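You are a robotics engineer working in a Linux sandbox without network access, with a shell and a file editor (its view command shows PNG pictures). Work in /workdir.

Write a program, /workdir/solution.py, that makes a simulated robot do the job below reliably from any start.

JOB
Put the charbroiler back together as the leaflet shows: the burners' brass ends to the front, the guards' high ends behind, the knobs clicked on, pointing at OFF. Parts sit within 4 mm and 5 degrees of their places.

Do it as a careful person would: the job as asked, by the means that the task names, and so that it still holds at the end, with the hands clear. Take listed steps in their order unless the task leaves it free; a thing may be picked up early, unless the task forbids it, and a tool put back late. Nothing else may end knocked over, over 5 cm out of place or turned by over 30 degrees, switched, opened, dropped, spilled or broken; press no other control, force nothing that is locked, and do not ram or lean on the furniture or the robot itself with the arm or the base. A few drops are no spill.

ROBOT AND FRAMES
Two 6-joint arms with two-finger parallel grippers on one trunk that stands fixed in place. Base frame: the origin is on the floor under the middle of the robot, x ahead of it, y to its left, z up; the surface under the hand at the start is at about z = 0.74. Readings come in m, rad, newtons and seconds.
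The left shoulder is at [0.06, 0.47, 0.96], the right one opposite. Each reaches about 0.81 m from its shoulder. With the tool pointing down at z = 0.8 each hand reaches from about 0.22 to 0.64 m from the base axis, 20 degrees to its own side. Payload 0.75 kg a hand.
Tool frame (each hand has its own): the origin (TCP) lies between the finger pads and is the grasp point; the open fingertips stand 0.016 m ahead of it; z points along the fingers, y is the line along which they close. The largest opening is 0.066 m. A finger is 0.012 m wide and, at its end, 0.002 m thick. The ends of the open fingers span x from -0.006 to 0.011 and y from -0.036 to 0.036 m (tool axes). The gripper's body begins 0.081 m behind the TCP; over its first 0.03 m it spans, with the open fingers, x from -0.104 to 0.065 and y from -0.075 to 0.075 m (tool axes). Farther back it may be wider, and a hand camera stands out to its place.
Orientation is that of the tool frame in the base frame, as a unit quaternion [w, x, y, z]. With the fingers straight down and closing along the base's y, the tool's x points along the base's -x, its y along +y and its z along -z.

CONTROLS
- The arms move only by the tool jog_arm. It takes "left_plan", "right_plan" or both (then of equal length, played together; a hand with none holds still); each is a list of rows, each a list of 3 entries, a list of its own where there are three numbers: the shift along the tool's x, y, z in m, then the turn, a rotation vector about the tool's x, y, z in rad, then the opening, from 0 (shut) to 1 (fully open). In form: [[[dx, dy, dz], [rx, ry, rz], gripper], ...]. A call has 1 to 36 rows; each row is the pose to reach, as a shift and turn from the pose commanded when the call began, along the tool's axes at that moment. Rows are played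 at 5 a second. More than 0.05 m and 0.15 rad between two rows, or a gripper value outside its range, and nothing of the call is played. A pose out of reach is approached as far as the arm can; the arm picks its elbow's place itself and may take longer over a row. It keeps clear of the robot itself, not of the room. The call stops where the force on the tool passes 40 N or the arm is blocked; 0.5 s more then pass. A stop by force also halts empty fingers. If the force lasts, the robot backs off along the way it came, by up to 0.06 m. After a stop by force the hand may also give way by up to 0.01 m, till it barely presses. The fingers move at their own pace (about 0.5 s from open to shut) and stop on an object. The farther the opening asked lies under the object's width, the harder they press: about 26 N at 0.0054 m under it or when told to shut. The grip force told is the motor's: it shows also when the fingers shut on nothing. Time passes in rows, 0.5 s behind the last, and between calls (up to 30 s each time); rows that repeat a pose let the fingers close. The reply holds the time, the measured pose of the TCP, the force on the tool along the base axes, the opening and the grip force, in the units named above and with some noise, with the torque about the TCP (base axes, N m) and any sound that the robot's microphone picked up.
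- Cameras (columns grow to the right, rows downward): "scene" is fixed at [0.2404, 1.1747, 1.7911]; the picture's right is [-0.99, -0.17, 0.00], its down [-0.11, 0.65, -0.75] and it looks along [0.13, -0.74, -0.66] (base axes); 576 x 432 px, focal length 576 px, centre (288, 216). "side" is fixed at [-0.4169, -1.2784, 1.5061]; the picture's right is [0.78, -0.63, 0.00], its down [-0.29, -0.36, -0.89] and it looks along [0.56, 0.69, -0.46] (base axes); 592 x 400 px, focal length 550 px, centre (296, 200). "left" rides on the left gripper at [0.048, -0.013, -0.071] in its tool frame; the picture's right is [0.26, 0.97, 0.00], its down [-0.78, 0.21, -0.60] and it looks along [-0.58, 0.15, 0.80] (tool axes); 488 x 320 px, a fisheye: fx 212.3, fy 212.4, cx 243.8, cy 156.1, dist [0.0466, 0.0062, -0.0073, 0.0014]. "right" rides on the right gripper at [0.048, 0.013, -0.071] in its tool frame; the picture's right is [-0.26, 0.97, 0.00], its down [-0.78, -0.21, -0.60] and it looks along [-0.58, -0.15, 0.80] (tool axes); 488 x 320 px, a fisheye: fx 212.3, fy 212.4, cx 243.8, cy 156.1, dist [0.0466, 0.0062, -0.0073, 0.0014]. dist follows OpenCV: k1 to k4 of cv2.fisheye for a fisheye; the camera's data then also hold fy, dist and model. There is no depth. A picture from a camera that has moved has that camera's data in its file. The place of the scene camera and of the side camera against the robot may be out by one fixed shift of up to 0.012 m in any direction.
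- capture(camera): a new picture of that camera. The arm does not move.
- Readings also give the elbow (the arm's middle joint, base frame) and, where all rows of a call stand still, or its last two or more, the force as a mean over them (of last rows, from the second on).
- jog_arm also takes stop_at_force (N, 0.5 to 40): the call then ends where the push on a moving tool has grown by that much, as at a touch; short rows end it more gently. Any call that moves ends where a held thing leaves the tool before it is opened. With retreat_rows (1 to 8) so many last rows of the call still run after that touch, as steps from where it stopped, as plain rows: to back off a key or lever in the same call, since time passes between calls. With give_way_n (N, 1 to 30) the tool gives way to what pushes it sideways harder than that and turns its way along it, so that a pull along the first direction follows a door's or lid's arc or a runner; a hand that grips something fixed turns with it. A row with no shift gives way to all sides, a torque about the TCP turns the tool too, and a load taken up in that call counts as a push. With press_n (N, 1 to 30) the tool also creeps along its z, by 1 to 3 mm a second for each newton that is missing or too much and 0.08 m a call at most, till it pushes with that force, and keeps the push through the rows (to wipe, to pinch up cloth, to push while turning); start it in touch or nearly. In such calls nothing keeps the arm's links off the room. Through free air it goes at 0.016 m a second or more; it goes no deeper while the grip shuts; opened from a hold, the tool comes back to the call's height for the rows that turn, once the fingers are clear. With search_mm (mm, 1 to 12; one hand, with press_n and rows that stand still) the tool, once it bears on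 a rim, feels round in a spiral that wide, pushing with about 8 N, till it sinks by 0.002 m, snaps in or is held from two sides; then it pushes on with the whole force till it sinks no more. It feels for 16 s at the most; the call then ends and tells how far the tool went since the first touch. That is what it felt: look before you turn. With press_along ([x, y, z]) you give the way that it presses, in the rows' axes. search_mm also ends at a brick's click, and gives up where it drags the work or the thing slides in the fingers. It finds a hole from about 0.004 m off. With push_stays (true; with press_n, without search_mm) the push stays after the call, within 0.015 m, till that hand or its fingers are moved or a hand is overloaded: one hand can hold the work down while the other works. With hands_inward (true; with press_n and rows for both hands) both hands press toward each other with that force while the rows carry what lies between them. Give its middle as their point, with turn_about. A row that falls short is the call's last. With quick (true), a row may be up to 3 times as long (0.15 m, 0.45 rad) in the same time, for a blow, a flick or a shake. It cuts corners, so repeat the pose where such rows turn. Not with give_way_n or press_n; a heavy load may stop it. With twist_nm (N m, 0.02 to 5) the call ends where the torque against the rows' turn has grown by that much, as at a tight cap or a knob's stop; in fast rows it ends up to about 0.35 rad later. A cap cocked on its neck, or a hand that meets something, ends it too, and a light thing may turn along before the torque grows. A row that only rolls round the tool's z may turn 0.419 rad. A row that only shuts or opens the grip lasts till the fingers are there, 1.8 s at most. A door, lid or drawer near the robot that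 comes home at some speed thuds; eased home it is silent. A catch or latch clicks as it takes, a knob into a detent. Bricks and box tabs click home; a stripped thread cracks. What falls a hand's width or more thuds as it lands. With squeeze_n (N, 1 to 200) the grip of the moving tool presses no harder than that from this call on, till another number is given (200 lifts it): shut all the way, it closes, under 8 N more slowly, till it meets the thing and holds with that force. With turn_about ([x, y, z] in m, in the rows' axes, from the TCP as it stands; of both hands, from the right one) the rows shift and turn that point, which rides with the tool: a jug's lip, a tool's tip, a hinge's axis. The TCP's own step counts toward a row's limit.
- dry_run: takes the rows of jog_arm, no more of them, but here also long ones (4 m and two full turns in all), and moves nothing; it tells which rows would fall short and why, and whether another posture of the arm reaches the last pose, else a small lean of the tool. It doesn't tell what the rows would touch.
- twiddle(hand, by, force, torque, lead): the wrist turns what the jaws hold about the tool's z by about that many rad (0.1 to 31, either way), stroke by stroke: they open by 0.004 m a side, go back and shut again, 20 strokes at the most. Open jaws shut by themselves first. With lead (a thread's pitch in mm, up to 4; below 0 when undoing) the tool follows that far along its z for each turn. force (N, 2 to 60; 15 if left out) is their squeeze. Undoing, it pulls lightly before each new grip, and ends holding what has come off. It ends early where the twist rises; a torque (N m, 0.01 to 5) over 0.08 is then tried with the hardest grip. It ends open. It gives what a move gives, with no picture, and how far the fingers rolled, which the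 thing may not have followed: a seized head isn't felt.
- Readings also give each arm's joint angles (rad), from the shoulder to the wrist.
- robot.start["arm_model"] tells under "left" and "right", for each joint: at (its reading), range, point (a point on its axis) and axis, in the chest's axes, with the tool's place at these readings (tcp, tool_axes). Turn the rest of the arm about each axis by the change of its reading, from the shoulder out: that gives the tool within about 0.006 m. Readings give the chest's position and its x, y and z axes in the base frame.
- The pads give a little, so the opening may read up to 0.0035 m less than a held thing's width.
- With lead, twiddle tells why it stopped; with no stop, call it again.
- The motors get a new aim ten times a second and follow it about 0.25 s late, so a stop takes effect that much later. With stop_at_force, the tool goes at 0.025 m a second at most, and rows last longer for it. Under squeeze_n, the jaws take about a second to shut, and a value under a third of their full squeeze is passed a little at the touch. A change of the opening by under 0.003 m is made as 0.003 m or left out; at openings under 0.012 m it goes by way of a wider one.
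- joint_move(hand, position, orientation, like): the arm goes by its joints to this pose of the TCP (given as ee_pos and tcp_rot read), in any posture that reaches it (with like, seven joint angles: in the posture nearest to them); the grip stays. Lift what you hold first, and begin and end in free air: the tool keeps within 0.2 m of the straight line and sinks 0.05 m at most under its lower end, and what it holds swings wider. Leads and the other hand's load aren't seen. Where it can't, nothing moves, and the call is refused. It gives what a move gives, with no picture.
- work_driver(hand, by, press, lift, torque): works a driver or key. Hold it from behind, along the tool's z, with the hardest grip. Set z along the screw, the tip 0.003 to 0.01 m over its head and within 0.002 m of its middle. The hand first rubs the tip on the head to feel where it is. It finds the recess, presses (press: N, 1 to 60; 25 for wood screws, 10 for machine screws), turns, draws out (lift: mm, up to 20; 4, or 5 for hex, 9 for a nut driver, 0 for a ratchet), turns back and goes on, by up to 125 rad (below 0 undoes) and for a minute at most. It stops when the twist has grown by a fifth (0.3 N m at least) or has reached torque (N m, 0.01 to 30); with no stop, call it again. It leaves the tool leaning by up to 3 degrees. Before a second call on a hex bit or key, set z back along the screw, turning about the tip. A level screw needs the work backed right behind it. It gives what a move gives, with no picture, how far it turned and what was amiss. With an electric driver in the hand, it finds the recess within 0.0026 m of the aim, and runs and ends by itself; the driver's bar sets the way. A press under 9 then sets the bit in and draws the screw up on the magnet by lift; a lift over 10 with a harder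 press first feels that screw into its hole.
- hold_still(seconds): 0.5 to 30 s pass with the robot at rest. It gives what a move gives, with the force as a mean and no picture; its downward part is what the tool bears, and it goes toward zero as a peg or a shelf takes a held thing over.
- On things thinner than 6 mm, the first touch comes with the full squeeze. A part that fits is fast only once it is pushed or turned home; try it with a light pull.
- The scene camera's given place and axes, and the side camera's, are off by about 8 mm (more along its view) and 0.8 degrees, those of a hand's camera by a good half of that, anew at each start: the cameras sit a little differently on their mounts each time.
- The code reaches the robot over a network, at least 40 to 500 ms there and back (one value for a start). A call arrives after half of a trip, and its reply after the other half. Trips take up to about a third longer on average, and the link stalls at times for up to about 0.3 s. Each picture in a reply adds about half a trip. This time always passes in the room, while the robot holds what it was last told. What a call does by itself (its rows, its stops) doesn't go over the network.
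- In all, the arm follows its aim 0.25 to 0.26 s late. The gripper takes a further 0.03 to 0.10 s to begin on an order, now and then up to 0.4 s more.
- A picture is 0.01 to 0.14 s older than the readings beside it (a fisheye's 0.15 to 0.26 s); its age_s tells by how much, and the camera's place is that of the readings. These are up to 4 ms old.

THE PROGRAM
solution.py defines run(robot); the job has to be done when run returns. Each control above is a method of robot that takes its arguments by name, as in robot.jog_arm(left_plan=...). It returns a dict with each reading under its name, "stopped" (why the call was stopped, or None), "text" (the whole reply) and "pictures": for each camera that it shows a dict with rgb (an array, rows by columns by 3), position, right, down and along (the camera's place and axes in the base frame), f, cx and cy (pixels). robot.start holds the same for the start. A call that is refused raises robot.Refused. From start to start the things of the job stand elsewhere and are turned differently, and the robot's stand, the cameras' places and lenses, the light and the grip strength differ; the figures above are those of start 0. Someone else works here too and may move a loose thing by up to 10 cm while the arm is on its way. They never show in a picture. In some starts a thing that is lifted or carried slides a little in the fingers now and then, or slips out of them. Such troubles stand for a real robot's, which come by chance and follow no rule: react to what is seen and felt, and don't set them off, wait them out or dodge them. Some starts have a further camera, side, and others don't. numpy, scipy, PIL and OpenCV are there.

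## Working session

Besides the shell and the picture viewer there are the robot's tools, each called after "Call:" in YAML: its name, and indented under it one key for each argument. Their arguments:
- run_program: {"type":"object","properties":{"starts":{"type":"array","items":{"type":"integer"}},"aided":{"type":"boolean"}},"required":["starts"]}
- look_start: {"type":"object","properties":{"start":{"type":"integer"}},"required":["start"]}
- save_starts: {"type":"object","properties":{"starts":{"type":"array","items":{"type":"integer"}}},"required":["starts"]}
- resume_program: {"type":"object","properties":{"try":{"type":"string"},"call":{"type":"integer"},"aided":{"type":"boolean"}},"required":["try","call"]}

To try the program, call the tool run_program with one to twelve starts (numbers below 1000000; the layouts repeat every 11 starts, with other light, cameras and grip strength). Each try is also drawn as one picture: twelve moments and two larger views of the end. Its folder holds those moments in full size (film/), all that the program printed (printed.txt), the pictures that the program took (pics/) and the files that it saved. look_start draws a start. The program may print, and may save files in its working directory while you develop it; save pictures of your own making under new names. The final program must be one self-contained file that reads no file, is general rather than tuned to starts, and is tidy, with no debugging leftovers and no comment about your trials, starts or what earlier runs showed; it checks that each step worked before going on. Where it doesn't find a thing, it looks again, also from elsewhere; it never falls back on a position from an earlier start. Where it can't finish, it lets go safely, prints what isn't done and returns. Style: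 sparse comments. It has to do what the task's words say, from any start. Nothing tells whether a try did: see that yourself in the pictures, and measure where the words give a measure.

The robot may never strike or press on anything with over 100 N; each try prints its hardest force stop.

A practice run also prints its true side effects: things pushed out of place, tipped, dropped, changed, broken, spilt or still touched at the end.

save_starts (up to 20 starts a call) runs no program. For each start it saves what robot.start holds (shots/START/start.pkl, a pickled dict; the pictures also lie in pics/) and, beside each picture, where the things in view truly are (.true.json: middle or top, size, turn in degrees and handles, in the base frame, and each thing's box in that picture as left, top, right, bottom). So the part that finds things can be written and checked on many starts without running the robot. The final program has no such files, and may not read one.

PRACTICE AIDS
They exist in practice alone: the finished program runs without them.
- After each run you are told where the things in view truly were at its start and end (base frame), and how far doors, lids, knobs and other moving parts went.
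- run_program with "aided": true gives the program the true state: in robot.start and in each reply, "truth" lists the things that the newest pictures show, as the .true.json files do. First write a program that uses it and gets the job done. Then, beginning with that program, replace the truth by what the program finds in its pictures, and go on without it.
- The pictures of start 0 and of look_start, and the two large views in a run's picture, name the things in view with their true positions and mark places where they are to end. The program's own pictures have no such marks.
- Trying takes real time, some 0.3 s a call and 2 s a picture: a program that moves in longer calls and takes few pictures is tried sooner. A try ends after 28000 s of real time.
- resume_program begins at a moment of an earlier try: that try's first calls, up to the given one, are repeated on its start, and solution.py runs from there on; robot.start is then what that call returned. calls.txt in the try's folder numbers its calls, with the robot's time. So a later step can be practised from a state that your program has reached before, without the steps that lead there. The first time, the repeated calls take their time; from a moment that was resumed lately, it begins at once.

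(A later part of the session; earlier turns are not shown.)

```bash
cd /workdir && cat src/h_job.py
```

```text
# ---------------------------------------------------------------- the job

# Hand poses as x, y (to the hand's own side), z, yaw and forward lean.
PARK = (0.26, 0.50, 1.08, 0, 0)
SURVEY = ((0.33, 0.14, 1.06, -50, 0), (0.44, 0.10, 1.08, 0, 10), (0.30, 0.20, 1.06, -20, -10),
          (0.36, 0.36, 1.08, -95, 5), (0.56, 0.34, 1.08, 0, 15), (0.42, 0.38, 1.08, 0, 0),
          (0.28, 0.40, 1.08, 0, -15), (0.30, 0.62, 1.08, 0, -5), (0.48, 0.62, 1.08, 0, 10), (0.60, 0.46, 1.08, 0, 15))
FARTHER = ((0.66, 0.50, 1.03, -20, 25), (0.67, 0.36, 1.05, 0, 30), (0.62, 0.22, 1.07, 10, 30),
           (0.45, 0.45, 1.0, 60, 0), (0.36, 0.55, 1.0, -60, 0), (0.30, 0.28, 1.02, 40, -10))


def posture(arm, x, y, z, yaw, lean):
    return arm.joints(frame((x, y * arm.side, z), rz(yaw * arm.side * DEG) @ ry(-lean * DEG) @ DOWN))


class Job:
    def __init__(self, robot):
        self.bench = Bench(robot)

    def holder(self):
        return next((arm for arm in self.bench.arms if arm.part), None)

    def loose(self, kind):
        return [part for part in self.bench.parts if part.kind is kind and part.seat is None]

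    def free_seats(self, kind):
        """The seats to fill next: from the sides to the middle, which leaves the hand most room."""
        free = [k for k in range(len(kind.seats)) if all(p.seat != k for p in self.bench.parts if p.kind is kind)]
        return [k for k in free if kind is KNOB or k // 2 == free[0] // 2]

    def first_step(self, part, *options):
        """How the first workable plan begins. Each option gives the seats to aim for and the slack in mm."""
        plans = (Plan(self.bench, part, seats, slack * MM) for seats, slack in options)
        return next((plan.steps[0] for plan in plans if plan.steps), None)

    # getting about

    def travel(self, arm, q):
        arm.anchor()
        if q[1] < arm.q[1] - 0.03:
            arm.heave()
        arm.move(find_route(self.bench, arm, q))

    def park(self, arm):
        if norm(arm.q - posture(arm, *PARK)) > 0.3:
            self.travel(arm, posture(arm, *PARK))

    def go(self, arm, q):
        for other in self.bench.arms:
            if other is not arm:
                self.park(other)
        self.travel(arm, q)

    # finding things

    def survey(self):
        bench, albums = self.bench, {}
        for arm in bench.arms:
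            arm.anchor()
            arm.move([posture(arm, *PARK)])
        guesses = bench.guess_body()[:5]
        for arm in bench.arms:
            shots = albums[arm] = []
            for place in SURVEY:
                arm.move([posture(arm, *place)])
                shots.append((arm.q, bench.capture(arm.hand)))
            arm.move([posture(arm, *PARK)])
            bench.find_mount(arm, [pic for _, pic in shots[:4]])
            for _, pic in shots:
                bench.hide_fingers(pic, arm)
            if not any(bench.adopt(arm, shots, body) for body in guesses):
                raise Halted('the charbroiler was not found')
            guesses = [bench.body]
        bench.recentre()
        views = [view for album in albums.items() for view in bench.views_of(*album)]
        bench.search_table(views)
        if any(map(bench.missing, KINDS)):
            bench.search_table(views + self.tour(self.stops(FARTHER)))
        bench.set_bounds()

    def stops(self, places):
        return [(arm, posture(arm, *place)) for arm in self.bench.arms for place in places]

    def tour(self, stops):
        views = []
        for arm, q in stops:
            if arm.grip < 1:
                arm.set_fingers(FULL_OPENING)
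            if self.attempt(self.go, arm, q):
                views.append(self.bench.look(arm))
        return views

    def look_for(self, lost):
        """Finds a lost part again: from close by and the nearest stops, then from everywhere."""
        bench, near, kind = self.bench, lost.pose[:3, 3], lost.kind
        arm = min(bench.arms, key=lambda arm: norm(arm.tool()[:3, 3] - near))
        lost.pose, stops = bench.fallen(lost), self.stops(SURVEY + FARTHER)
        views = [] if lost.pose[2, 3] < TABLE + 0.02 else self.tour((arm, q) for q in viewpoints(bench, arm, lost)[:2])
        bench.parts.remove(lost)
        known = list(bench.parts)
        order = np.argsort([norm(carry(arm.tool(q), np.array([-0.1, 0, 0.28])) - near) for arm, q in stops])
        for numbers in (order[:5], order[5:]):
            if bench.missing(kind):
                views += self.tour(stops[k] for k in sorted(numbers))
                bench.search_near(views, lost)
        if bench.missing(kind):
            bench.search_table(views)
        if bench.missing(kind) and lost.pose[2, 3] > TABLE + 0.02:
            raise Stuck(f'a {kind.name} may lie unseen on the charbroiler')
        for part in bench.parts:
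            if part not in known and part.kind is kind:
                part.fresh, part.spoilt = True, lost.spoilt

    def inspect(self, part, arm):
        """A look at the part below the hand. A guard shows only its edge from there."""
        if part.kind is GUARD:
            self.go(arm, viewpoints(self.bench, arm, part)[0])
        return self.bench.look(arm)

    def confirm(self, part, arm):
        """Looks at a part before touching it; False if it lies so differently that the plan must change.
        One close look cannot tell how far a long part has been moved, so such a part is searched for anew."""
        planned, kind, variants = part.pose, part.kind, [np.eye(4)]
        suspect = part.level and not part.fresh
        if kind is KNOB and part.level:
            variants = [frame(R=rz(a * DEG)) for a in range(0, 360, 45)]
        elif suspect:
            variants += [frame((x * MM, 0, 0)) for x in both_ways((25, 50, 75, 100))]
        doubt = spread((10, 10, 1), (0.5, 0.5, 20 if kind is KNOB else 4)) if part.level else spread(1.5, 1)
        least, bias, here = 0.4 if part.level else 0.3, 1.5 if kind is KNOB else 5, arm.q
        found = self.bench.measure(part, arm, self.inspect(part, arm), doubt, variants, least, bias)
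        moved = np.abs(kind.misfit(part.pose, planned)).max() > 8 * MM
        if not found or moved and suspect and kind is not KNOB:
            raise Lost(part, 'is not where it was seen')
        if kind is GUARD and not moved:
            self.go(arm, here)
        return not moved

    # taking

    def fetch(self, kind):
        """Takes the handiest loose part, or draws one closer."""
        bench = self.bench
        awkward = {part: min(strain(arm.joints(part.pose @ kind.grasps)).min() for arm in bench.arms)
                   for part in self.loose(kind)}
        parts = sorted(awkward, key=lambda part: (part.on_table(), awkward[part]))
        if not parts[0].on_table():
            parts = parts[:1]
        for limit, slack, berth in ((1.5 if kind in (GRATE, RADIANT) else 6, 0, 13), (np.inf, 0, 3), (np.inf, 3, -3)):
            for part in parts:
                direct = awkward[part] <= limit or part.balks or kind is KNOB or not part.on_table()
                stance = direct and self.first_step(part, (self.free_seats(kind), slack))
                if stance:
                    return self.carry_out(self.take, part, stance)
                rake = part.on_table() and kind is not KNOB and Rake(bench, part, berth * MM)
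                if rake and rake.tools:
                    return self.rake(part, rake)
        raise Stuck(f'no {kind.name} can be taken')

    def take(self, part, stance):
        bench, arm, kind = self.bench, stance.arm, part.kind
        relative = inv(part.pose) @ stance.pose @ stance.grasp
        goal = lambda height: shifted(part.pose @ relative, height * way_out(part.pose @ relative))
        arm.set_fingers(stance.opening)
        self.go(arm, arm.joints(shifted(goal(0), stance.hover * UP)))
        if not self.confirm(part, arm):
            return
        above = kind.shape.high[2] - carry(relative, FINGERTIP)[2] + 9 * MM
        arm.creep(goal(above))
        if not bench.measure(part, arm, bench.look(arm), spread((2, 2, 1), (0.5, 0.5, 6 if kind is KNOB else 1)), least=0.37):
            raise Lost(part, 'is not where it was seen')
        arm.creep(goal(above - 5 * MM), upright=0.5, tolerance=MM)
        arm.creep(goal(0), tolerance=1.2 * MM, touching=True)
        if arm.tool()[2, 3] - goal(0)[2, 3] > 4 * MM:
            raise Halted(f'the fingers did not get down beside a {kind.name}')
        arm.set_fingers(0)
        if abs(arm.opening - stance.width) > 5.5 * MM or arm.opening < MM:
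            arm.set_fingers(stance.opening)
            raise Halted(f'the fingers missed a {kind.name}')
        gripped, lift = goal(0), [goal(12 * MM), shifted(goal(0), stance.hover * UP)]
        part.rested, part.home, part.fresh = part.pose, part.pose if part.on_table() else part.home, False
        miss = untwist(inv(arm.tool()) @ gripped) * (1, 0, 1, 0, 1, 0)
        arm.hold(part, twist(miss) @ inv(stance.grasp), stance.width)
        for tool in lift:
            arm.creep(tool)
        bench.look(arm)
        sunk = max(arm.slip()[2], 0)
        if arm.load_support < 0.25 or sunk > 4 * MM or kind in (BURNER, GRATE) and differs(arm.held, arm.taken, 10, 8):
            arm.creep(shifted(gripped, sunk * UP), touching=True)
            self.let_go(arm, stance, part.rested)
            raise Lost(part, 'does not hang right in the fingers')

    def rake(self, part, rake):
        bench, arm, planned = self.bench, rake.arm, part.pose
        arm.set_fingers(rake.opening)
        self.go(arm, arm.joints(shifted(rake.tools[0], 45 * MM * UP)))
        if not self.confirm(part, arm):
            return
        places, tools = (part.pose @ inv(planned) @ np.array(poses) for poses in (rake.places, rake.tools))
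        above = part.pose[2, 3] + part.kind.shape.high[2] - carry(tools[0], FINGERTIP)[2] + 9 * MM
        arm.creep(shifted(tools[0], max(above, 14 * MM) * UP), upright=0.5, tolerance=2 * MM)
        arm.creep(tools[0], tolerance=2 * MM if rake.gripping else np.inf, touching=True)
        if rake.gripping:
            arm.set_fingers(0)
        last = tools[-1] if self.attempt(arm.move, arm.joints(tools[1:]), SLOW, True) else arm.tool()
        arm.set_fingers(rake.opening)
        part.pose = places[norm((tools - last)[:, :3, 3], axis=1).argmin()]
        arm.rise(55 * MM, last)
        back = untwist(inv(part.pose) @ places[0])
        lags = [twist(share * back) @ frame(R=rz(a * DEG)) for share in np.arange(6) / 5 for a in (0, -20, 20)]
        if not bench.measure(part, arm, bench.look(arm), spread((12, 10, 1), (0.5, 0.5, 7)), lags, 0.47):
            raise Lost(part, 'did not follow the fingers')
        part.balks += norm((part.pose - planned)[:3, 3]) < 0.3 * norm((places[-1] - places[0])[:3, 3])

    # putting

    @staticmethod
    def lead(stance, pose, **options):
        stance.arm.creep(stance.eased(pose) @ inv(stance.arm.held), pose[:3, 3], touching=True, **options)

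    def line_up(self, stance, pose, tolerance):
        arm, part = stance.arm, stance.arm.part
        for _ in range(4):
            arm.creep(stance.eased(pose) @ inv(arm.held), pose[:3, 3], 0.4, tolerance)
            self.bench.look(arm)
            if arm.wrenched():
                raise Halted(f'a {part.kind.name} met something on its way')
            if differs(stance.eased(pose), pose, 1, 8):
                raise Halted(f'a {part.kind.name} has swung in the fingers')
            if np.abs(part.kind.misfit(part.pose, stance.eased(pose)) * (1, 1, 0.4)).max() < 1.2 * tolerance:
                break

    def watch(self, arm):
        """Has the other hand look from the side at how the load hangs."""
        bench, other = self.bench, next(other for other in self.bench.arms if other is not arm)
        q = side_views(bench, other, arm.part, (-90, -75, -60), (43, 33), (0.35, 0.41))[0]
        if norm(q - other.q) > 0.3:
            other.set_fingers(FULL_OPENING)
            self.travel(other, q)
        bench.measure_across(arm, bench.look(other))

    def square_up(self, stance, seat):
        """Leads a guard, its front a little low, against the back plate, which sets it level and shows where it lies."""
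        arm, at = stance.arm, lambda back: seat @ frame((back * MM, 0, 35 * MM), ry(-2 * DEG))
        self.line_up(stance, at(-7), 1.5 * MM)
        for pose in map(at, (8, 13, 18)):
            self.lead(stance, pose)
            if (inv(pose) @ arm.part.pose)[0, 3] < -3 * MM:
                break
        lying, pads = inv(seat) @ arm.part.pose, frame((inv(seat) @ arm.tool() @ PADS)[:3, 3])
        lying = pads @ frame(R=ry(np.arcsin(lying[2, 0]))) @ inv(pads) @ lying
        lying[0, 3] = 1.5 * MM
        arm.hold(arm.part, inv(arm.tool()) @ seat @ lying, arm.width)

    def hang(self, stance):
        """Sets the raised leg of a tilted guard on its wall, and slides it across until it drops astride."""
        axes = stance.spot.pose[:3, :3] * (1, np.sign(stance.pose[2, 1]), 1)
        at = lambda *offset: shifted(stance.pose, axes @ offset * MM)
        self.square_up(stance, at(0, -3, 0))
        self.lead(stance, at(2, -4, 20))
        self.line_up(stance, at(0, -4, 17), MM)
        for pose in (at(0.5, -4, 8), at(0.5, 4, 8), at(1, 2, -1)):
            self.lead(stance, pose)
        self.bench.look(stance.arm)
        self.watch(stance.arm)
        if GUARD.misfit(stance.arm.part.pose, stance.pose)[:, 2].max() > 7 * MM:
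            raise Halted('a guard caught on its wall')

    def passes(self, stance, gate, at):
        """Whether the load gets below a gate at the given depth. Where it catches, it is rubbed sideways."""
        arm, part = stance.arm, stance.arm.part

        def caught():
            self.bench.look(arm)
            return part.kind.misfit(part.pose, stance.pose)[:, 2].max() > gate - 3.5 * MM or arm.wrenched()

        def sunk(aside):
            droop = abs(stance.eased(at(aside))[2, 0]) * part.kind.shape.high[0]
            return shifted(at(aside), -np.clip(droop, 0, max(gate - 9 * MM, 0)) * UP)

        self.lead(stance, sunk(0))
        if gate < 4 * MM or not caught():
            return True
        off = (part.kind.ends(part.pose) - part.kind.ends(at(0))) @ stance.spot.pose[:3, :3]
        toward, relief = -np.sign(off[off[:, 2].argmax(), 1]), max((part.pose - sunk(0))[2, 3] - 2.5 * MM, 0)
        for aside in (6 * toward, -5 * toward):
            self.lead(stance, shifted(sunk(aside), relief * UP))
            if part.pose[2, 3] < sunk(0)[2, 3] + relief + MM:
                break
        self.lead(stance, sunk(0))
        return not caught()

    def tuck(self, stance, gate):
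        """Lowers one end past its guide first and slides it to the wall, so that the other end clears its own.
        Pushing on the wall drives the soft arm sideways, which the aim allows for. Gives the shift that centres the load."""
        arm, seat, kind = stance.arm, stance.spot.pose, stance.arm.part.kind
        inward = 3.5 * np.sign(kind.berths[stance.spot.seat][1])
        at = lambda back, aside, up, pitch: (
            seat @ frame(np.array([way * back, aside + inward, up]) * MM + gate * UP, ry(way * pitch * DEG)) @ inv(seat) @ stance.pose)
        way, tilt = 1, 2.5 * arm.can_lift(arm.q)
        for push in (4, 5.5, 7):
            self.line_up(stance, at(-4, 0, 9, tilt), 1.5 * MM)
            lying = arm.part.pose[:3, 0]
            if way * lying[2] * (lying @ seat[:3, 0]) > 1.5 * DEG:
                way = -way
                self.lead(stance, at(-4, 0, 9, tilt))
            self.lead(stance, at(-4, 0, -5, tilt))
            self.lead(stance, at(push, 0.8 * (push - 1.5) * way * arm.side, -5, tilt))
            back = np.clip(way * (inv(seat) @ arm.part.pose)[0, 3] / MM + 0.5, push - 4.5, push - 1.5)
            self.lead(stance, at(back, 0, -5, tilt), upright=0.4, tolerance=1.5 * MM)
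            if self.passes(stance, gate, lambda aside: at(back, aside, -9.5, 0)):
                return np.clip((inv(seat) @ arm.part.pose)[0, 3] - way * 1.5 * MM, -3 * MM, 3 * MM) * seat[:3, 0]
        raise Halted(f'a {kind.name} keeps catching at an end')

    def thread(self, stance, gate):
        """Lowers the load between two cheeks."""
        arm, kind, held, along = stance.arm, stance.arm.part.kind, stance.arm.held, 0
        at = lambda height, aside: shifted(stance.approach(kind, height), stance.spot.pose[:3, 1] * aside * MM + stance.pose[:3, 0] * along)
        for _ in range(3):
            self.line_up(stance, at(gate + 4 * MM, 0), 0.8 * MM)
            if self.passes(stance, gate, lambda aside: at(max(gate - 9 * MM, -MM), aside)):
                return
            if differs(arm.held, held, 8, 10):
                break
            misfit = kind.misfit(arm.part.pose, stance.pose)
            along += np.clip(0.3 * (misfit[0, 2] - misfit[1, 2]), -2 * MM, 2 * MM) * (kind is TROUGH)
        raise Halted(f'a {kind.name} keeps catching at a side')

    def lower(self, stance):
        """Lowers the load through each guide of its seat."""
        kind = stance.arm.part.kind
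        raised = carry(stance.pose, kind.shape.corners)[:, 2].min() - stance.spot.pose[2, 3]
        for k, gate in enumerate(kind.gates - raised):
            if k == 0 and kind is not TROUGH:
                stance.pose = shifted(stance.pose, self.tuck(stance, gate))
            elif gate > MM:
                self.thread(stance, gate)
            else:
                return self.line_up(stance, stance.pose, 0.8 * MM)
        if kind is GRATE:
            self.lead(stance, shifted(stance.pose, 3 * MM * UP), upright=0.4, tolerance=0.8 * MM)
        self.lead(stance, stance.pose)

    def press_on(self, stance):
        """Sets a knob on its stem and pushes until it snaps home."""
        arm, seat = stance.arm, stance.pose
        for search in (3, 5, 5):
            self.line_up(stance, shifted(seat, (KNOB.gates[0] + 3 * MM) * UP), 0.7 * MM)
            for force in (21, 28):
                reply = arm.send([arm.command] * 4, press_n=force, press_along=(-arm.tool()[2, :3]).tolist(), search_mm=search)
                self.bench.look(arm)
                if 'snap' in reply['text'].partition('heard')[2]:
                    return
                if arm.part.pose[2, 3] > seat[2, 3] + 5 * MM:
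                    break
        raise Halted('a knob does not snap onto its stem')

    def put(self, part, stance):
        bench, arm, seat, kind = self.bench, stance.arm, stance.spot.seat, part.kind
        self.go(arm, arm.joints(stance.approach(kind, stance.hover) @ inv(arm.held)))
        bench.look(arm)
        if kind is GUARD and seat is not None:
            self.watch(arm)
        if differs(arm.held, inv(stance.grasp), 4, 4):
            return
        stance.find_leeway(bench)
        if seat is None:
            self.line_up(stance, shifted(stance.pose, 9 * MM * UP), 2 * MM)
            self.lead(stance, stance.pose, tolerance=1.5 * MM)
        else:
            {KNOB: self.press_on, GUARD: self.hang}.get(kind, self.lower)(stance)
        self.let_go(arm, stance, min((stance.spot.pose @ turn for turn in kind.turns), key=lambda T: norm(T - stance.pose)))
        part.level = seat is None
        if seat is None:
            if not bench.measure(part, arm, self.inspect(part, arm), spread((4, 4, 1), (0.5, 0.5, 4))):
                raise Lost(part, 'is not where it was set down')
        elif self.sits(part, arm):
            part.seat = seat

    @staticmethod
    def let_go(arm, stance, pose):
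        arm.part.pose, tool = pose, arm.tool()
        arm.hold(None)
        arm.set_fingers(stance.opening)
        arm.rise(25 * MM, tool)
        arm.rise(max(stance.hover, 45 * MM), tool)

    def sits(self, part, arm):
        """Whether a part that has been let go over its seat lies in it."""
        bench, kind, wanted = self.bench, part.kind, part.pose
        if kind is TROUGH:
            arm.set_fingers(FULL_OPENING)
            postures = side_views(bench, arm, part, (0, -20, 20), (33, 23), (0.2, 0.25))
        else:
            postures = viewpoints(bench, arm, part)
        for q in postures[:2]:
            self.go(arm, q)
            part.pose = wanted
            if bench.measure(part, arm, bench.look(arm), spread((2, 2.5, 1.5), (4, 1, 1.2)), kind.perches(), 0.28):
                if np.abs(kind.misfit(part.pose, wanted)).max() < 3.4 * MM and not differs(part.pose, wanted, 3.6, 4.5):
                    part.pose = levelled(part.pose, wanted[2, 3])
                    return True
        return False

    # the whole

    def recover(self, trouble):
        """Gets the hands back into free air, and finds a lost part again."""
        bench = self.bench
        for arm in bench.arms:
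            if isinstance(trouble, Lost) and arm.part is trouble.part:
                arm.hold(None)
            if arm.tool()[2, 3] < 1.0:
                self.attempt(arm.rise, 45 * MM)
        if isinstance(trouble, Lost):
            self.look_for(trouble.part)

    def carry_out(self, step, part, stance):
        """A grasp with which a step fails is shunned for such steps in later plans."""
        try:
            step(part, stance)
        except Halted:
            part.spoilt.append((stance.arm, stance.grasp, None if step == self.take else stance.spot.seat is not None))
            raise

    def advance(self, kind):
        holder = self.holder()
        if holder:
            part, seats = holder.part, self.free_seats(kind)
            stance = self.first_step(part, (seats, 0), ([], 0), (seats, 3), ([], 5))
            if stance:
                return self.carry_out(self.put, part, stance)
            self.set_down(holder)
            if not self.bench.measure(part, holder, self.bench.look(holder), spread((4, 4, 6), (10, 3, 3))):
                raise Lost(part, 'is not where it was set down')
        elif self.loose(kind):
            self.fetch(kind)
        else:
            self.bench.search_table(self.tour(self.stops(SURVEY + FARTHER)))
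            if not self.loose(kind):
                raise Stuck(f'a {kind.name} is missing')

    def install(self, kind):
        """Seats all parts of a kind; False if too much goes wrong."""
        setbacks, trouble = 0, None
        for _ in range(20 + 10 * len(kind.seats)):
            try:
                if trouble:
                    pending, trouble = trouble, None
                    self.recover(pending)
                self.advance(kind)
            except Halted as error:
                print(error)
                setbacks, trouble = setbacks + 1, error
            if not self.free_seats(kind) or setbacks > 9 or isinstance(trouble, Stuck):
                break
        return not self.free_seats(kind)

    def set_down(self, arm):
        """Lowers the load straight down until it bears, and lets go."""
        part = arm.part
        self.attempt(arm.creep, shifted(self.bench.fallen(part), -MM * UP) @ inv(arm.held))
        part.level = False
        arm.hold(None)
        arm.set_fingers(arm.opening + 8 * MM)
        arm.rise(60 * MM)

    def free_hand(self, arm):
        stance = arm.part and self.first_step(arm.part, ([], 0), ([], 5))
        if stance:
            self.attempt(self.put, arm.part, stance)
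        if arm.part:
            self.set_down(arm)

    @staticmethod
    def attempt(step, *arguments):
        try:
            step(*arguments)
        except Halted as error:
            print(error)
            return False
        return True

    def run(self):
        if self.attempt(self.survey):
            all(map(self.install, KINDS))
            for arm in self.bench.arms:
                self.attempt(self.free_hand, arm)
            for arm in self.bench.arms:
                self.attempt(self.park, arm)
        left = [f'{kind.name}s' for kind in KINDS if self.free_seats(kind)]
        print('not done: ' + ', '.join(left) if left else 'all parts are in place')


def run(robot):
    Job(robot).run()
```

```bash
cd /workdir && cat src/b_shapes.py && cat dev/extra.py && cat rs.sh
```

```text
# ---------------------------------------------------------------- the charbroiler, its parts and the hand
# The body's frame lies on the table under the firebox with x to the back. A part's frame lies
# under its middle, with x along it (to the back when it is in place).

PITCH, INNER, OUTER, LEDGE, STEM, WALL_TOP = 100.5, 151.2, 166.4, 79.5, -232.2, 157.7
STEPS = ((85.5, 49.3), (101.8, 81.6), (113.0, 115.5), (123.9, 127.6), (135.2, 0))
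SIDES, ROWS, GRATE_FOOT = (-1, 1), (-PITCH, PITCH, 0), 116.5


def body_shape():
    under, end, plate, panel = 12.3, 135.2, -140.9, -191.2
    solids = [box(-85.5, 85.5, -INNER, INNER, under, 29.8), box(end, 136.5, -172.7, 172.7, under, 229.8),
              box(plate, -end, -OUTER, OUTER, under, 99.8), box(panel, plate, -OUTER, OUTER, under, 59.7),
              box(-260.8, panel, -OUTER, OUTER, under, LEDGE)]
    for s in SIDES:
        solids += [box(-end, end, s * INNER, s * OUTER, under, WALL_TOP),
                   box(panel, plate, s * 102.5, s * OUTER, 59.7, LEDGE),
                   box(plate, -end, s * INNER, s * OUTER, 99.8, 169.8)]
        solids += [box(s * x, s * far, -INNER, INNER, under, z) for (x, z), (far, _) in zip(STEPS, STEPS[1:])]
        for y, t in itertools.product(ROWS, SIDES):
            solids += [box(s * 86.4, s * 101.8, y + t * 13.7, y + t * 21.2, 49.3, 59.7),
                       box(s * 103.5, s * 113.0, y + t * 27.8, y + t * 35.4, 81.6, 88.1)]
    solids += [prism(2, LEDGE, 90.3, circle(STEM, y, 3.5, 16)) for y in ROWS]
    return Shape([(v, 'steel') for v in solids])


def patch(x0, x1, y, z):
    return np.array([(x0, -y, z), (x1, -y, z), (x1, y, z), (x0, y, z)])


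def burner_shape():
    solids = [(box(-100, -50.8, -11.4, 11.4, 0, 23), 'brass'), (box(80.5, 100.2, -11.6, 11.6, 0, 23.1), 'iron'),
              (prism(0, -50.8, 80.5, circle(0, 12, 11.9)), 'iron')]
    ports = [(patch(x - 1.4, x + 1.4, 1.4, 24), 'white') for x in range(-40, 69, 9)]
    return Shape(solids, [(patch(-88.7, -64.3, 6, 23), 'iron')] + ports)


def radiant_shape():
    return Shape([(prism(0, -111, 111, [(0, 26.9), (-26.1, 11.4), (-26.1, 0), (26.1, 0), (26.1, 11.4)]), 'copper')])


def grate_shape():
    bar = np.array([(9.8, 1.8), (20.3, 1.8), (20.3, 20.6), (18.5, 23.5), (11.6, 23.5), (9.8, 20.6)])
    solids = [prism(0, -122, 122, bar * (s, 1)) for s in SIDES] + [box(-4, 4, -9.8, 9.8, 1.2, 8)]
    return Shape([(v, 'iron') for v in solids + [box(s * 110.9, s * 122, -28.8, 28.8, 0, 10) for s in SIDES]])


def guard_shape():
    end = 133.5
    solids = [box(-end, end, s * 12, s * 10.5, 0, 13.9) for s in SIDES] + [box(-end, end, -12, 12, 13.9, 15.4)]
    solids += [prism(1, -1.1, 1.1, [(-end, 15.4), (end, 15.4), (end, 82.2), (28.9, 82.2), (-end, 34.7)])]
    return Shape([(v, 'steel') for v in solids])


def trough_shape():
    solids = [box(-100, 100, s * 20, s * 22, 0, 40) for s in SIDES] + [box(s * 98, s * 100, -20, 20, 0, 40) for s in SIDES]
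    return Shape([(v, 'steel') for v in solids + [box(-98, 98, -20, 20, 0, 2)]])


def knob_shape():
    disc = np.array([(*p, z) for r, z in ((18.8, 0), (17.0, 14.9)) for p in circle(0, 0, r, 24)])
    return Shape([(disc, 'iron'), (box(-16.4, 16.4, -5.4, 5.4, 14.9, 30.6), 'iron')],
                 [(patch(1, 15.5, 1.6, 30.6), 'white')], step=MM)


def finger_solids(side, opening=0.0):
    """One finger in the tool's frame, in mm."""
    layers = ((15.0, -0.9, 9.0, 0.0, 2.1), (-40.0, -20.8, 19.8, 5.54, 26.4), (-57.5, -27.1, 19.8, 7.3, 28.0))
    wedge = np.array([(x, y, z) for z, x0, x1, y0, y1 in layers for x in (x0, x1) for y in (y0, y1)])
    solids = wedge, prism(1, 7.8, 26.6, circle(18.1, -50.5, 9.8, 24)), box(-18.3, 22.5, 7.8, 28.5, -81, -57.5)
    return [((v + (0, opening / 2, 0)) * (1, side, 1), 'iron') for v in solids]


def thinned(P, cell):
    return P[np.unique(np.floor(P / cell).astype(int), axis=0, return_index=True)[1]]


def skin(x0, x1, y0, y1, z0, z1, step=12):
    """Points on the faces of a box, in metres."""
    axes = [np.linspace(a, b, int((b - a) / step) + 2) for a, b in ((x0, x1), (y0, y1), (z0, z1))]
    P = np.array(list(itertools.product(*axes)))
    return P[((P == (x0, y0, z0)) | (P == (x1, y1, z1))).any(1)] * MM


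FULL_OPENING = 0.066
FINGERTIP = np.array([4, 0, 15]) * MM
PADS = frame(FINGERTIP - (0, 0, 6 * MM))
OPEN_FINGERS = Shape(finger_solids(-1, 66) + finger_solids(1, 66), step=0.5 * MM, outline_only=True)
FINGER_EDGES = Shape(finger_solids(1)).P
FINGER_POINTS = thinned(FINGER_EDGES, 5 * MM)
PALM_POINTS = np.vstack([skin(-24, 20, -75, 75, -104, -75), skin(-106, -55, -23, 23, -140, -100, 18),
                         skin(38, 66, -24, 24, -92, -70, 18), skin(-38, 38, -38, 38, -200, -110, 30)])
HAND_CORNERS = np.array([*itertools.product((-24, 20), (-75, -62, -50, 50, 62, 75), (-75,)),
                         *itertools.product((-106, 66), (-23, 23), (-92,))]) * MM
BODY = body_shape()
BODY_BLOCKS = [skin(-261, -141, -167, 167, 0, 80, 40), skin(-141, 136, -167, 167, 0, 158, 40),
               skin(135, 137, -173, 173, 0, 230, 40)]


def fingers_at(opening, points=FINGER_POINTS):
    return [(points + (0, opening / 2, 0)) * (1, s, 1) for s in SIDES]


def both_ways(values):
    return sorted({s * v for v in values for s in SIDES})


def grasps(width, tip, touch, middle=0, offsets=(0, 12, 24, 36), lever=20, aside=0, rolls=(0,), lean=40, turn=0, cost=0.0):
    """Tool poses on a part, with the fingertips down to tip and the middle of their touch at touch."""
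    found = []
    choices = both_ways(offsets), both_ways([aside]), both_ways(rolls), range(-lean, lean + 1, 8), (0, 180)
    for offset, y, roll, pitch, flip in itertools.product(*choices):
        R = rz((turn + flip) * DEG) @ rx(roll * DEG) @ ry(pitch * DEG) @ DOWN
        depth = (5 * abs(R[2, 0]) + (width / 2 + 2) * abs(R[2, 1]) + tip - touch) / R[2, 2]
        pose = frame(np.array([middle + offset, y, touch]) * MM - R @ (FINGERTIP - (0, 0, depth * MM)), R)
        found.append((pose, width * MM, cost + (offset / lever) ** 2 + (pitch / 40) ** 2 + (roll / 25) ** 2))
    return found


def trough_grasps():
    """A trough is taken by a wall. It shows where it lies along the fingers only if an end is under the camera."""
    ends = np.array([(-98, 0, 36), (98, 0, 36)]) * MM
    return [(pose, width, cost + 4 * (carry(inv(pose), ends)[:, 0].max() > 50 * MM))
            for pose, width, cost in grasps(2.0, 26, 33, offsets=(0, 28, 54, 64), lever=70, aside=21)]


class Kind:
    """A sort of part. At the heights of its gates above the seat it enters a guide; on its way down it keeps a berth
    to the front and to the middle. It may be taken rolled by tilts, and let go askew (roll, sideways shift, height). At shelf it can
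    wait on the body's ledge."""

    def __init__(self, name, shape, weight, seats, gates, shelf, holds, tows=(), reversible=False, tilts=(),
                 askew=((0, 0, 0),), berth=(0, 0)):
        self.name, self.shape, self.weight, self.shelf = name, shape, weight, shelf * MM
        self.berths = [-np.array([berth[0], berth[1] * np.sign(y), 0]) * MM for _, y, _, _ in seats]
        self.seats, self.gates = [frame(np.array(p) * MM, rz(yaw * DEG)) for *p, yaw in seats], np.array(gates) * MM
        self.turns = [frame(R=rz(a)) for a in ((0, np.pi) if reversible else (0,))]
        self.yaws = np.arange(0, 360 / len(self.turns), 4 if shape.high[0] > 50 * MM else 45) * DEG
        self.tilts = np.array(both_ways((0,) + tilts)) * DEG
        self.askew = np.array(sorted({(s * r, s * y, z) for r, y, z in askew for s in SIDES})) * (DEG, MM, MM)
        self.points = thinned(shape.P, 7 * MM)
        holds = [hold for hold in holds if shape.distance(carry(hold[0], PALM_POINTS)).min() > 6 * MM]
        self.grasps, self.widths, self.grasp_costs = (np.array(column) for column in zip(*holds))
        self.tow_opening = min(max([hold[1] for hold in tows], default=0) + 14 * MM, FULL_OPENING)
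        self.tows = np.array([hold[0] for hold in tows if self.clears(hold[0], self.tow_opening)])

    def clears(self, tool, opening):
        return self.shape.distance(carry(tool, np.vstack([*fingers_at(opening), PALM_POINTS]))).min() > MM

    def ends(self, pose):
        return carry(pose, np.array([self.shape.low, self.shape.high]) * (1, 0, 0))

    def misfit(self, pose, wanted):
        """How far the two ends lie from where they are wanted, in the level axes of that place."""
        return (self.ends(pose) - self.ends(wanted)) @ rz(yaw_of(wanted))

    def perches(self):
        """Ways to lie over a seat: home, or with an end or both held up by a guide."""
        length, heights = self.shape.high[0] - self.shape.low[0], (0, *self.gates)
        return [frame((0, 0, (a + b) / 2), ry(np.arcsin((a - b) / length)))
                for a, b in itertools.product(heights, heights) if abs(a - b) < length / 4]


BURNER = Kind('burner', burner_shape(), 2.8, [(0, y, 49.3, 0) for y in ROWS], (32.3, 10.4), -210,
              grasps(23.6, 2.5, 12, rolls=(0, 7)) + grasps(23.6, 1, 12, rolls=(14, 20, 26), cost=0.3),
              grasps(23.6, 3, 12, offsets=(0, 30, 70), rolls=(0, 12, 24)),
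              askew=[(0, 0, z) for z in (0, 6, 12, 17, 22)] + [(roll, 0, z) for roll in (8, 15) for z in (0, 10)])
RADIANT = Kind('radiant', radiant_shape(), 1.6, [(0, y, 81.6, 0) for y in ROWS], (33.9, 6.5), -196,
               grasps(52.2, 3, 7) + grasps(52.2, 5.5, 8.5, cost=1),
               grasps(52.2, 3, 7, offsets=(0, 40, 85), rolls=(0, 7)), True, (4, 7),
               [(roll, 0, z) for roll in (0, 4, 7, 10) for z in (0, 4, 10, 16)])
GRATE = Kind('grate', grate_shape(), 6.2, [(0, y, 115.5, 0) for y in (-121.5, 121.5, -61.2, 61.2, 0)], (12.1,), -196,
             grasps(40.6, 9, 15, offsets=(0, 10), lever=8) + grasps(10.5, 10.5, 16, offsets=(0, 6), lever=4, aside=15, cost=2),
             grasps(12, 9.5, 16, offsets=(0, 20, 45, 85), aside=15, rolls=(0, 12, 20))
             + grasps(11.1, 0.5, 5, offsets=(GRATE_FOOT,), aside=27.3, rolls=(0, 10), lean=56, turn=90),
             True, (6, 11), berth=(0, 9))
GUARD = Kind('guard', guard_shape(), 1.5, [(0, s * 158.8, WALL_TOP - 13.9, 0) for s in SIDES], (13.9,), -210,
             grasps(2.2, 55, 66, middle=12), grasps(2.2, 28, 38, offsets=(0, 40, 80), rolls=(0, 12)),
             tilts=(6, 12), askew=[(6, 0.7, 0)], berth=(12, 0))
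TROUGH = Kind('trough', trough_shape(), 1.2, [(-166, 0, 59.7, 90)], (40.1, 19.8), -201,
              trough_grasps(), grasps(2.0, 26, 33, offsets=(0, 40, 70), aside=21, rolls=(0, 12, 24)),
              True, (6, 11, 16, 22, 28), askew=[(0, 0, 0), (5, 1, 0)], berth=(5, 0))
KNOB = Kind('knob', knob_shape(), 0.3, [(STEM, y, LEDGE, 0) for y in ROWS], (10.8,), -222,
            grasps(10.8, 18, 24, offsets=(0,)) + grasps(32.8, 18, 24, offsets=(0,), turn=90, cost=1.5))
KINDS = BURNER, RADIANT, GRATE, GUARD, TROUGH, KNOB


def _install(job, kind):
    B = job.bench; part = next(p for p in B.parts if p.kind is TROUGH); wanted = B.body @ TROUGH.seats[0]
    for arm in sorted(B.arms, key=lambda a: norm(a.tool()[:3, 3] - wanted[:3, 3])):
        arm.set_fingers(FULL_OPENING); part.pose = wanted
        qs = side_views(B, arm, part, (0, -20, 20), (33, 23), (0.2, 0.25)); log('views', arm.hand, len(qs))
        for q in qs[:3]:
            job.go(arm, q); part.pose = wanted
            B.measure(part, arm, B.look(arm), spread((2, 2.5, 1.5), (4, 1, 1.2)), TROUGH.perches(), 0.28)
        part.pose = wanted
    return False
Job.install = _install
#!/bin/bash
# usage: rs.sh kinds_more run:call ...  -> debug build that resumes
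k=$1; shift
{ cat dev/dbg.py; echo "KINDS_MORE = $k"; echo -n "RESUME = ["; for a in "$@"; do echo -n "('${a%%:*}', ${a##*:}), "; done; echo "]"; cat dev/resume.py; [ -f dev/extra.py ] && cat dev/extra.py; } > dev/_r.py
./build.sh dev/_r.py
```

```bash
cd /workdir && cat src/f_bench.py
```

```text
# ---------------------------------------------------------------- what is known of the bench

class Part:
    def __init__(self, kind, pose, level=True):
        self.kind, self.pose, self.level = kind, pose, level
        self.home = pose if self.on_table() else None
        self.rested, self.seat, self.spoilt, self.balks, self.fresh = pose, None, [], 0, False

    def on_table(self):
        return self.level and self.pose[2, 3] < TABLE + 0.01

    def points(self):
        return carry(self.pose, self.kind.points)


class View:
    def __init__(self, pic, arm):
        self.pic, self.camera, self.cov = pic, arm.camera(), arm.camera_cov()


def levelled(T, z):
    return flat(T[0, 3], T[1, 3], yaw_of(T), z)


def differs(a, b, shift, turn):
    d = untwist(inv(a) @ b)
    return norm(d[:3]) > shift * MM or norm(d[3:]) > turn * DEG


def stand_gap(P):
    out = np.abs(P) - STAND
    return (norm(np.maximum(out, 0), axis=1) + np.minimum(out.max(1), 0)).min()


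class Bench:
    SLIPS = [(0, 0), (1, -3), (1, 3)], [(0, swing) for swing in both_ways((8, 13, 19))] + [(-5, 0), (5, 0), (10, 0)]

    def __init__(self, robot):
        self.robot = robot
        self.arms = [Arm(robot, hand) for hand in HANDS]
        self.body, self.parts = None, []
        self.far, self.wide = dict.fromkeys(SIDES, 0.75), 0.85

    def solids(self, skip=None):
        return [(BODY, self.body)] + [(part.kind.shape, part.pose) for part in self.parts if part is not skip]

    def gap(self, P, skip=None, reach=30 * MM):
        """Least distance of points from the body and the parts, up to reach."""
        least, low, high = reach, P.min(0), P.max(0)
        for shape, pose in self.solids(skip):
            corners = carry(pose, shape.corners)
            if (corners.min(0) < high + least).all() and (corners.max(0) > low - least).all():
                Q = carry(inv(pose), P)
                Q = Q[((Q > shape.low - abs(least)) & (Q < shape.high + abs(least))).all(1)]
                if len(Q):
                    least = min(least, shape.distance(Q).min())
        return least

    def bounds(self, P, floor=TABLE):
        """Least distance of points from the table, the robot's stand and what stands behind the parts."""
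        height, across = P[:, 2] - floor, carry(inv(self.body), P)[:, 1]
        far = np.select([across > OUTER, across < -OUTER], [self.far[1], self.far[-1]], 1.0)
        behind = 0.87 * (far + 0.014 + 0.55 * height - P[:, 0])
        return min(height.min(), behind.min(), (self.wide - np.abs(P[:, 1])).min(), stand_gap(P))

    def set_bounds(self):
        """The hands stay over the part of the table that the parts have shown to be free."""
        P = np.vstack([part.points() for part in self.parts] + [carry(self.body, BODY.corners) - (0.05, 0, 0)])
        self.far = {s: P[s * (P[:, 1] - self.body[1, 3]) > 0, 0].max() for s in SIDES}
        self.wide = max(0.8, np.abs(P[:, 1]).max() + 0.02)

    def fallen(self, part):
        """Where a part would come to bear if it went straight down."""
        P, drop = part.points(), 0
        while min(self.gap(P - drop * UP, part), P[:, 2].min() - drop - TABLE) > 3 * MM:
            drop += 2 * MM
        return shifted(part.pose, -(drop + 2 * MM) * UP)

    def room(self, arm, q, opening, part=None, held=None, reach=25 * MM, floor=TABLE):
        """Clearance of the hand, its load and the forearm from all but the given part."""
        tool, fingers = arm.tool(q), np.vstack(fingers_at(opening))
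        groups = [(carry(tool, fingers), 0), (carry(tool, PALM_POINTS), 3 * MM), (arm.forearm(q), 50 * MM)]
        if held is not None:
            groups.append((carry(tool @ held, part.kind.points), 0))
        # The robot guards its stand by the pose that it is told, not by the true one.
        least = min(reach, stand_gap(carry(chain(q)[0], np.vstack([fingers, PALM_POINTS])) + arm.shoulder) - 20 * MM)
        for P, padding in groups:
            least = min(least, self.bounds(P, floor) - padding)
            if least > 0:
                least = self.gap(P, part, least + padding) - padding
        return least

    # single pictures

    def capture(self, camera):
        return Picture(self.robot.capture(camera=camera)['pictures'][camera])

    def fit(self, view, shape, pose, cov, skip=None, **options):
        into = inv(view.camera)
        A = adjoint(inv(into @ pose))
        others = [(s, into @ T) for s, T in self.solids(skip) if s is not shape or shape is not BODY]
        return Fit(view.pic, shape, into @ pose, cov + A @ view.cov @ A.T, others, **options)

    def sight(self, arm, fit, pose, freedom=np.zeros((6, 6))):
        """Calibrates an arm from a thing whose pose is known but for some freedom."""
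        A = adjoint(inv(fit.pose))
        info = fit.info @ np.linalg.inv(np.eye(6) + freedom @ fit.info)
        arm.calibrate(pose @ inv(fit.pose), A.T @ info @ A)

    def hide_fingers(self, pic, arm):
        for P in fingers_at(arm.opening):
            pic.hide(carry(inv(arm.mount), P), 3)

    def look(self, arm):
        pic = self.capture(arm.hand)
        self.hide_fingers(pic, arm)
        if arm.part:
            self.measure_load(arm, pic)
        fit = self.fit(View(pic, arm), BODY, self.body, np.zeros((6, 6)), tries=1500, runs=1)
        if fit.count > 80 and fit.support > 0.33:
            self.sight(arm, fit, self.body)
            if arm.part:
                arm.part.pose = arm.tool() @ arm.held
        return View(pic, arm)

    def measure_load(self, arm, pic):
        """Finds how the part lies in the fingers, between which it can sink and swing, and a burner roll.
        The first look settles where along its length it is held. A guard is seen edge on, which shows none of this."""
        part, edge_on, rolling = arm.part, arm.part.kind is GUARD, arm.part.kind is BURNER
        last, A = arm.slip() * (0, rolling, 1, rolling, 1, 0), adjoint(inv(arm.held) @ arm.pivot)
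        first = arm.held is arm.taken
        along, roll = 2.2 if first and part.kind is TROUGH else 0.8, 2 if rolling else 0.6
        loose = A @ spread((along, 0.4, 2), (roll, 3, 0.3)) @ A.T
        firm = A @ (spread(0.2, 0.12) if edge_on else spread((along, 0.4, 0.8), (roll, 0.8, 0.3))) @ A.T
        others = [(shape, inv(arm.camera()) @ T) for shape, T in self.solids(part)]
        fits = []
        for changes in [[(0, 0)]] if edge_on else self.SLIPS:
            for sink, swing in changes:
                held = arm.slipped(last + (0, 0, sink * MM, 0, swing * DEG, 0))
                fits.append(Fit(pic, part.kind.shape, inv(arm.mount) @ held, loose if fits else firm, others, tries=1500, runs=1))
                fits[-1].merit -= np.hypot(sink, swing) / 4 + 2.5 * (len(fits) > 1)
            fit = max(fits, key=lambda f: f.merit)
            if fit.support > max(0.85 * arm.load_support, 0.3):
                break
        arm.load_support = fit.support
        if fit.support > 0.25:
            arm.held = arm.mount @ fit.pose
            arm.taken = arm.slipped(arm.slip() * (first, 0, 0, 0, 0, 0))
            part.pose = arm.tool() @ arm.held

    def measure_across(self, arm, view):
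        """Finds how a part has slipped in one hand, from a picture that the other hand takes from the side."""
        part, A = arm.part, adjoint(inv(arm.held) @ arm.pivot)
        for P in (*fingers_at(arm.opening), PALM_POINTS):
            view.pic.hide(carry(inv(view.camera) @ arm.tool(), P), 2)
        fit = self.fit(view, part.kind.shape, part.pose, A @ spread((5, 0.6, 7), (0.5, 5, 0.3)) @ A.T, part, tries=6000, runs=4)
        if fit.support > 0.4 and fit.count > 60:
            arm.held = inv(arm.tool()) @ view.camera @ fit.pose
            arm.held = arm.taken = arm.slipped(arm.slip() * (1, 0, 1, 0, 1, 0))
            part.pose = arm.tool() @ arm.held

    def measure(self, part, arm, view, doubt, variants=(np.eye(4),), least=0.4, bias=1.5):
        """Finds a resting part near where it is thought to be; False if it is not there."""
        fits = [self.fit(view, part.kind.shape, part.pose @ T, doubt, part) for T in variants]
        fits[0].merit += bias
        fit = max(fits, key=lambda f: f.merit)
        if fit.support < least or fit.count < 40:
            return False
        if part.level:
            height = part.pose[2, 3]
            self.sight(arm, fit, levelled(view.camera @ fit.pose, height), spread((100, 100, 0.7), (0.3, 0.3, 50)))
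            part.pose = levelled(arm.camera() @ fit.pose, height)
        else:
            part.pose = view.camera @ fit.pose
        return True

    # the first survey

    def guess_body(self):
        """Poses of the body as the fixed cameras show it, likeliest first."""
        found = []
        for camera in ('scene', 'side'):
            if camera in self.robot.start['pictures']:
                pic = self.capture(camera)
                overhead = Overhead([(pic, pic.pose)], (0.1, 0.95), (-0.55, 0.55), 3 * MM)
                for _, T in overhead.find(BODY, np.arange(-12, 13, 3) * DEG, 8):
                    fit = Fit(pic, BODY, inv(pic.pose) @ T, spread((7, 7, 15), (1, 1, 2.5)), tries=2000, runs=1)
                    found.append((fit.support, levelled(pic.pose @ fit.pose, TABLE)))
        return [T for _, T in sorted(found, key=lambda f: -f[0])]

    def find_mount(self, arm, pics):
        """The camera's place on the hand, from the outline of the open fingers."""
        A, nominal = adjoint(arm.mount), inv(arm.mount)
        fits = [Fit(pic, OPEN_FINGERS, nominal, A @ spread((3, 3, 5.5), 0.35) @ A.T, backlit=True) for pic in pics]
        arm.mount = inv(max(fits, key=lambda f: f.support).pose)

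    def agreement(self, arm, shots):
        """Calibrates an arm anew from pictures of the body, and tells how well they then agree with it."""
        arm.forget()
        fits = []
        for arm.q, pic in shots:
            known = bool(arm.sights)
            fits.append(self.fit(View(pic, arm), BODY, self.body, np.zeros((6, 6)), tries=4000 if known else 20000, runs=3))
            if fits[-1].count > (100 if known else 400) and fits[-1].support > 0.37:
                self.sight(arm, fits[-1], self.body)
            arm.local = np.zeros(6)
        return np.average([f.support for f in fits], weights=[(f.count + 1) ** 0.5 for f in fits]) * (len(arm.sights) >= 3)

    def adopt(self, arm, shots, body):
        """Calibrates an arm from its first pictures; False if they do not show the body at the given pose.
        The first picture can lead it astray, so several are tried as the first."""
        self.body, now = body, arm.q
        orders = [shots[k:4] + shots[:k] + shots[4:] for k in range(4)]
        score = self.agreement(arm, max(orders, key=lambda order: self.agreement(arm, order)))
        arm.q = now
        return score > 0.4

    def recentre(self):
        """The fixed cameras place the body only roughly. Shifts it so that the shoulders stand where they should."""
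        shift = np.r_[-np.mean([arm.errors[:2] for arm in self.arms], 0), 0]
        self.body = shifted(self.body, shift)
        for arm in self.arms:
            arm.errors[:3] += shift
            arm.sights = [(q, shifted(camera, shift), weight) for q, camera, weight in arm.sights]

    def views_of(self, arm, shots):
        now, views = arm.q, []
        for arm.q, pic in shots:
            views.append(View(pic, arm))
        arm.q = now
        return views

    @staticmethod
    def best_views(points, views, count):
        def seen(view):
            uv = view.pic.project(carry(inv(view.camera), points))
            shown = view.pic.shows(uv)
            return shown.mean() ** 2 * np.ptp(uv, axis=0).max() if shown.mean() > 0.4 else 0

        return [view for view in sorted(views, key=seen)[-count:] if seen(view)]

    def support(self, part, views, doubt):
        """How well pictures show a part at about its pose, and the pose that they show."""
        fits = [(view, self.fit(view, part.kind.shape, part.pose, doubt, part, tries=600, runs=1))
                for view in self.best_views(part.points(), views, 4)]
        fits = [(view, fit) for view, fit in fits if fit.count]
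        if not fits:
            return 0, part.pose
        moves = np.median([untwist(inv(part.pose) @ view.camera @ fit.pose) for view, fit in fits], axis=0)
        return np.mean([fit.support for _, fit in fits]), part.pose @ twist(moves)

    def missing(self, kind):
        return len(kind.seats) - sum(part.kind is kind for part in self.parts)

    def search_table(self, views, x=(0.12, 0.92), y=(-0.92, 0.88)):
        """Adds the parts that are not accounted for, as far as pictures show them on the table."""
        views = [copy.deepcopy(view) for view in views]
        for view in views:
            for P in BODY_BLOCKS:
                view.pic.hide(carry(inv(view.camera) @ self.body, P), 2)
        overhead = Overhead([(view.pic, view.camera) for view in views], x, y, 2.5 * MM)
        overhead.keep_to_table()
        table = overhead.open
        for kind, least in ((BURNER, 1.0), (GRATE, 0.6), (RADIANT, 0.55), (KNOB, 0.65), (TROUGH, 0.35), (GUARD, 0.35)):
            if not self.missing(kind):
                continue
            overhead.open = table.copy()
            for part in self.parts:
                overhead.blank(part.points())
            rated, doubt = [], spread((8, 3, 0.5), (0.3, 0.3, 25 if kind is KNOB else 2))
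            for score, T in overhead.find(kind.shape, kind.yaws, 2 * self.missing(kind) + 4):
                support, T = self.support(Part(kind, T), views, doubt) if score > least else (0, T)
                if support > 0.48:
                    rated.append((support + score / 2, Part(kind, levelled(T, TABLE))))
            for _, part in sorted(rated, key=lambda r: -r[0]):
                P = part.points()
                if self.missing(kind) and BODY.distance(carry(inv(self.body), P)).min() > -2 * MM and stand_gap(P) > -12 * MM:
                    self.admit(part, views)

    def admit(self, part, views):
        """Adds a part on the table unless another lies there; one that the pictures no longer show has been pushed away."""
        outline = lambda p: cv2.convexHull((p.points()[:, :2] / MM).astype(np.float32))
        share = lambda a, b: cv2.intersectConvexConvex(a, b)[0] / min(cv2.contourArea(a), cv2.contourArea(b))
        rivals = [other for other in self.parts if other.on_table() and share(outline(part), outline(other)) > 0.06]
        if all(self.support(other, views, spread(0.5, 0.2))[0] < 0.42 for other in rivals):
            self.parts = [other for other in self.parts if other not in rivals] + [part]

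    def search_near(self, views, lost):
        """Adds a lost part if pictures show it near its last place: on the table, or lying on other things."""
        kind, near = lost.kind, lost.pose[:3, 3]
        window = near[0] + (-0.28, 0.28), near[1] + (-0.28, 0.28)
        twins, rated = [part for part in self.parts if part.kind is kind], []
        seats = [self.body @ seat for seat in kind.seats]
        hunches = [lost.rested, lost.pose] + [seat for seat in seats if norm((seat[:3, 3] - near)[:2]) < 0.04]
        for view in self.best_views(near + skin(-90, 90, -90, 90, 0, 0, 30), views, 3):
            overhead = Overhead([(view.pic, view.camera)], *window, 2.5 * MM)
            for twin in twins:
                overhead.blank(carry(twin.pose, kind.points * (1, 0.6, 1)))
            finds = [T for base in (12, 50, 80, 110, 140) for _, T in overhead.find(kind.shape, kind.yaws, 4, TABLE + base * MM)]
            finds = [T for T in finds if norm((T[:3, 3] - near)[:2]) < 0.15 and -14 * MM < self.gap(carry(T, kind.points)) < 20 * MM]
            rated += [self.try_pose(kind, T, view, views) for T in finds + hunches if T[2, 3] > TABLE + 5 * MM]
        support, pose = max(rated, key=lambda r: r[0], default=(0, None))
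        if support < 0.62:
            self.search_table(views, *window)
        if support > 0.48 and self.missing(kind):
            flat_places = [levelled(pose, TABLE + height * MM) for height in (0, LEDGE)]
            self.parts.append(next((Part(kind, T) for T in flat_places if not differs(pose, T, 4, 3)), Part(kind, pose, False)))

    def try_pose(self, kind, guess, view, views):
        """How well pictures show a part resting near a pose, perhaps tilted, and the pose that they show."""
        doubt = spread((10, 5, 10), (4, 3, 25 if kind is KNOB else 2.5))
        fits = (self.fit(view, kind.shape, guess @ frame(R=ry(a * DEG)), doubt, tries=1500, runs=1) for a in (0, -7, 7))
        fit = max(fits, key=lambda f: f.merit)
        part = Part(kind, view.camera @ fit.pose, level=False)
        support, part.pose = self.support(part, views, spread(1.5, 0.8))
        likely = fit.count > (40 if kind is KNOB else 120) and self.rests(part)
        return likely * (support - abs(part.pose[2, 1]) / 4), part.pose

    def rests(self, part):
        """Whether a part could lie as it is said to: touching something, but not in the place of another thing."""
        P = part.points()
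        shared = [np.mean(shape.distance(carry(inv(pose), P)) < 3 * MM) for shape, pose in self.solids()]
        return abs(min(self.gap(P), P[:, 2].min() - TABLE)) < 5 * MM and max(shared) < 0.3
```

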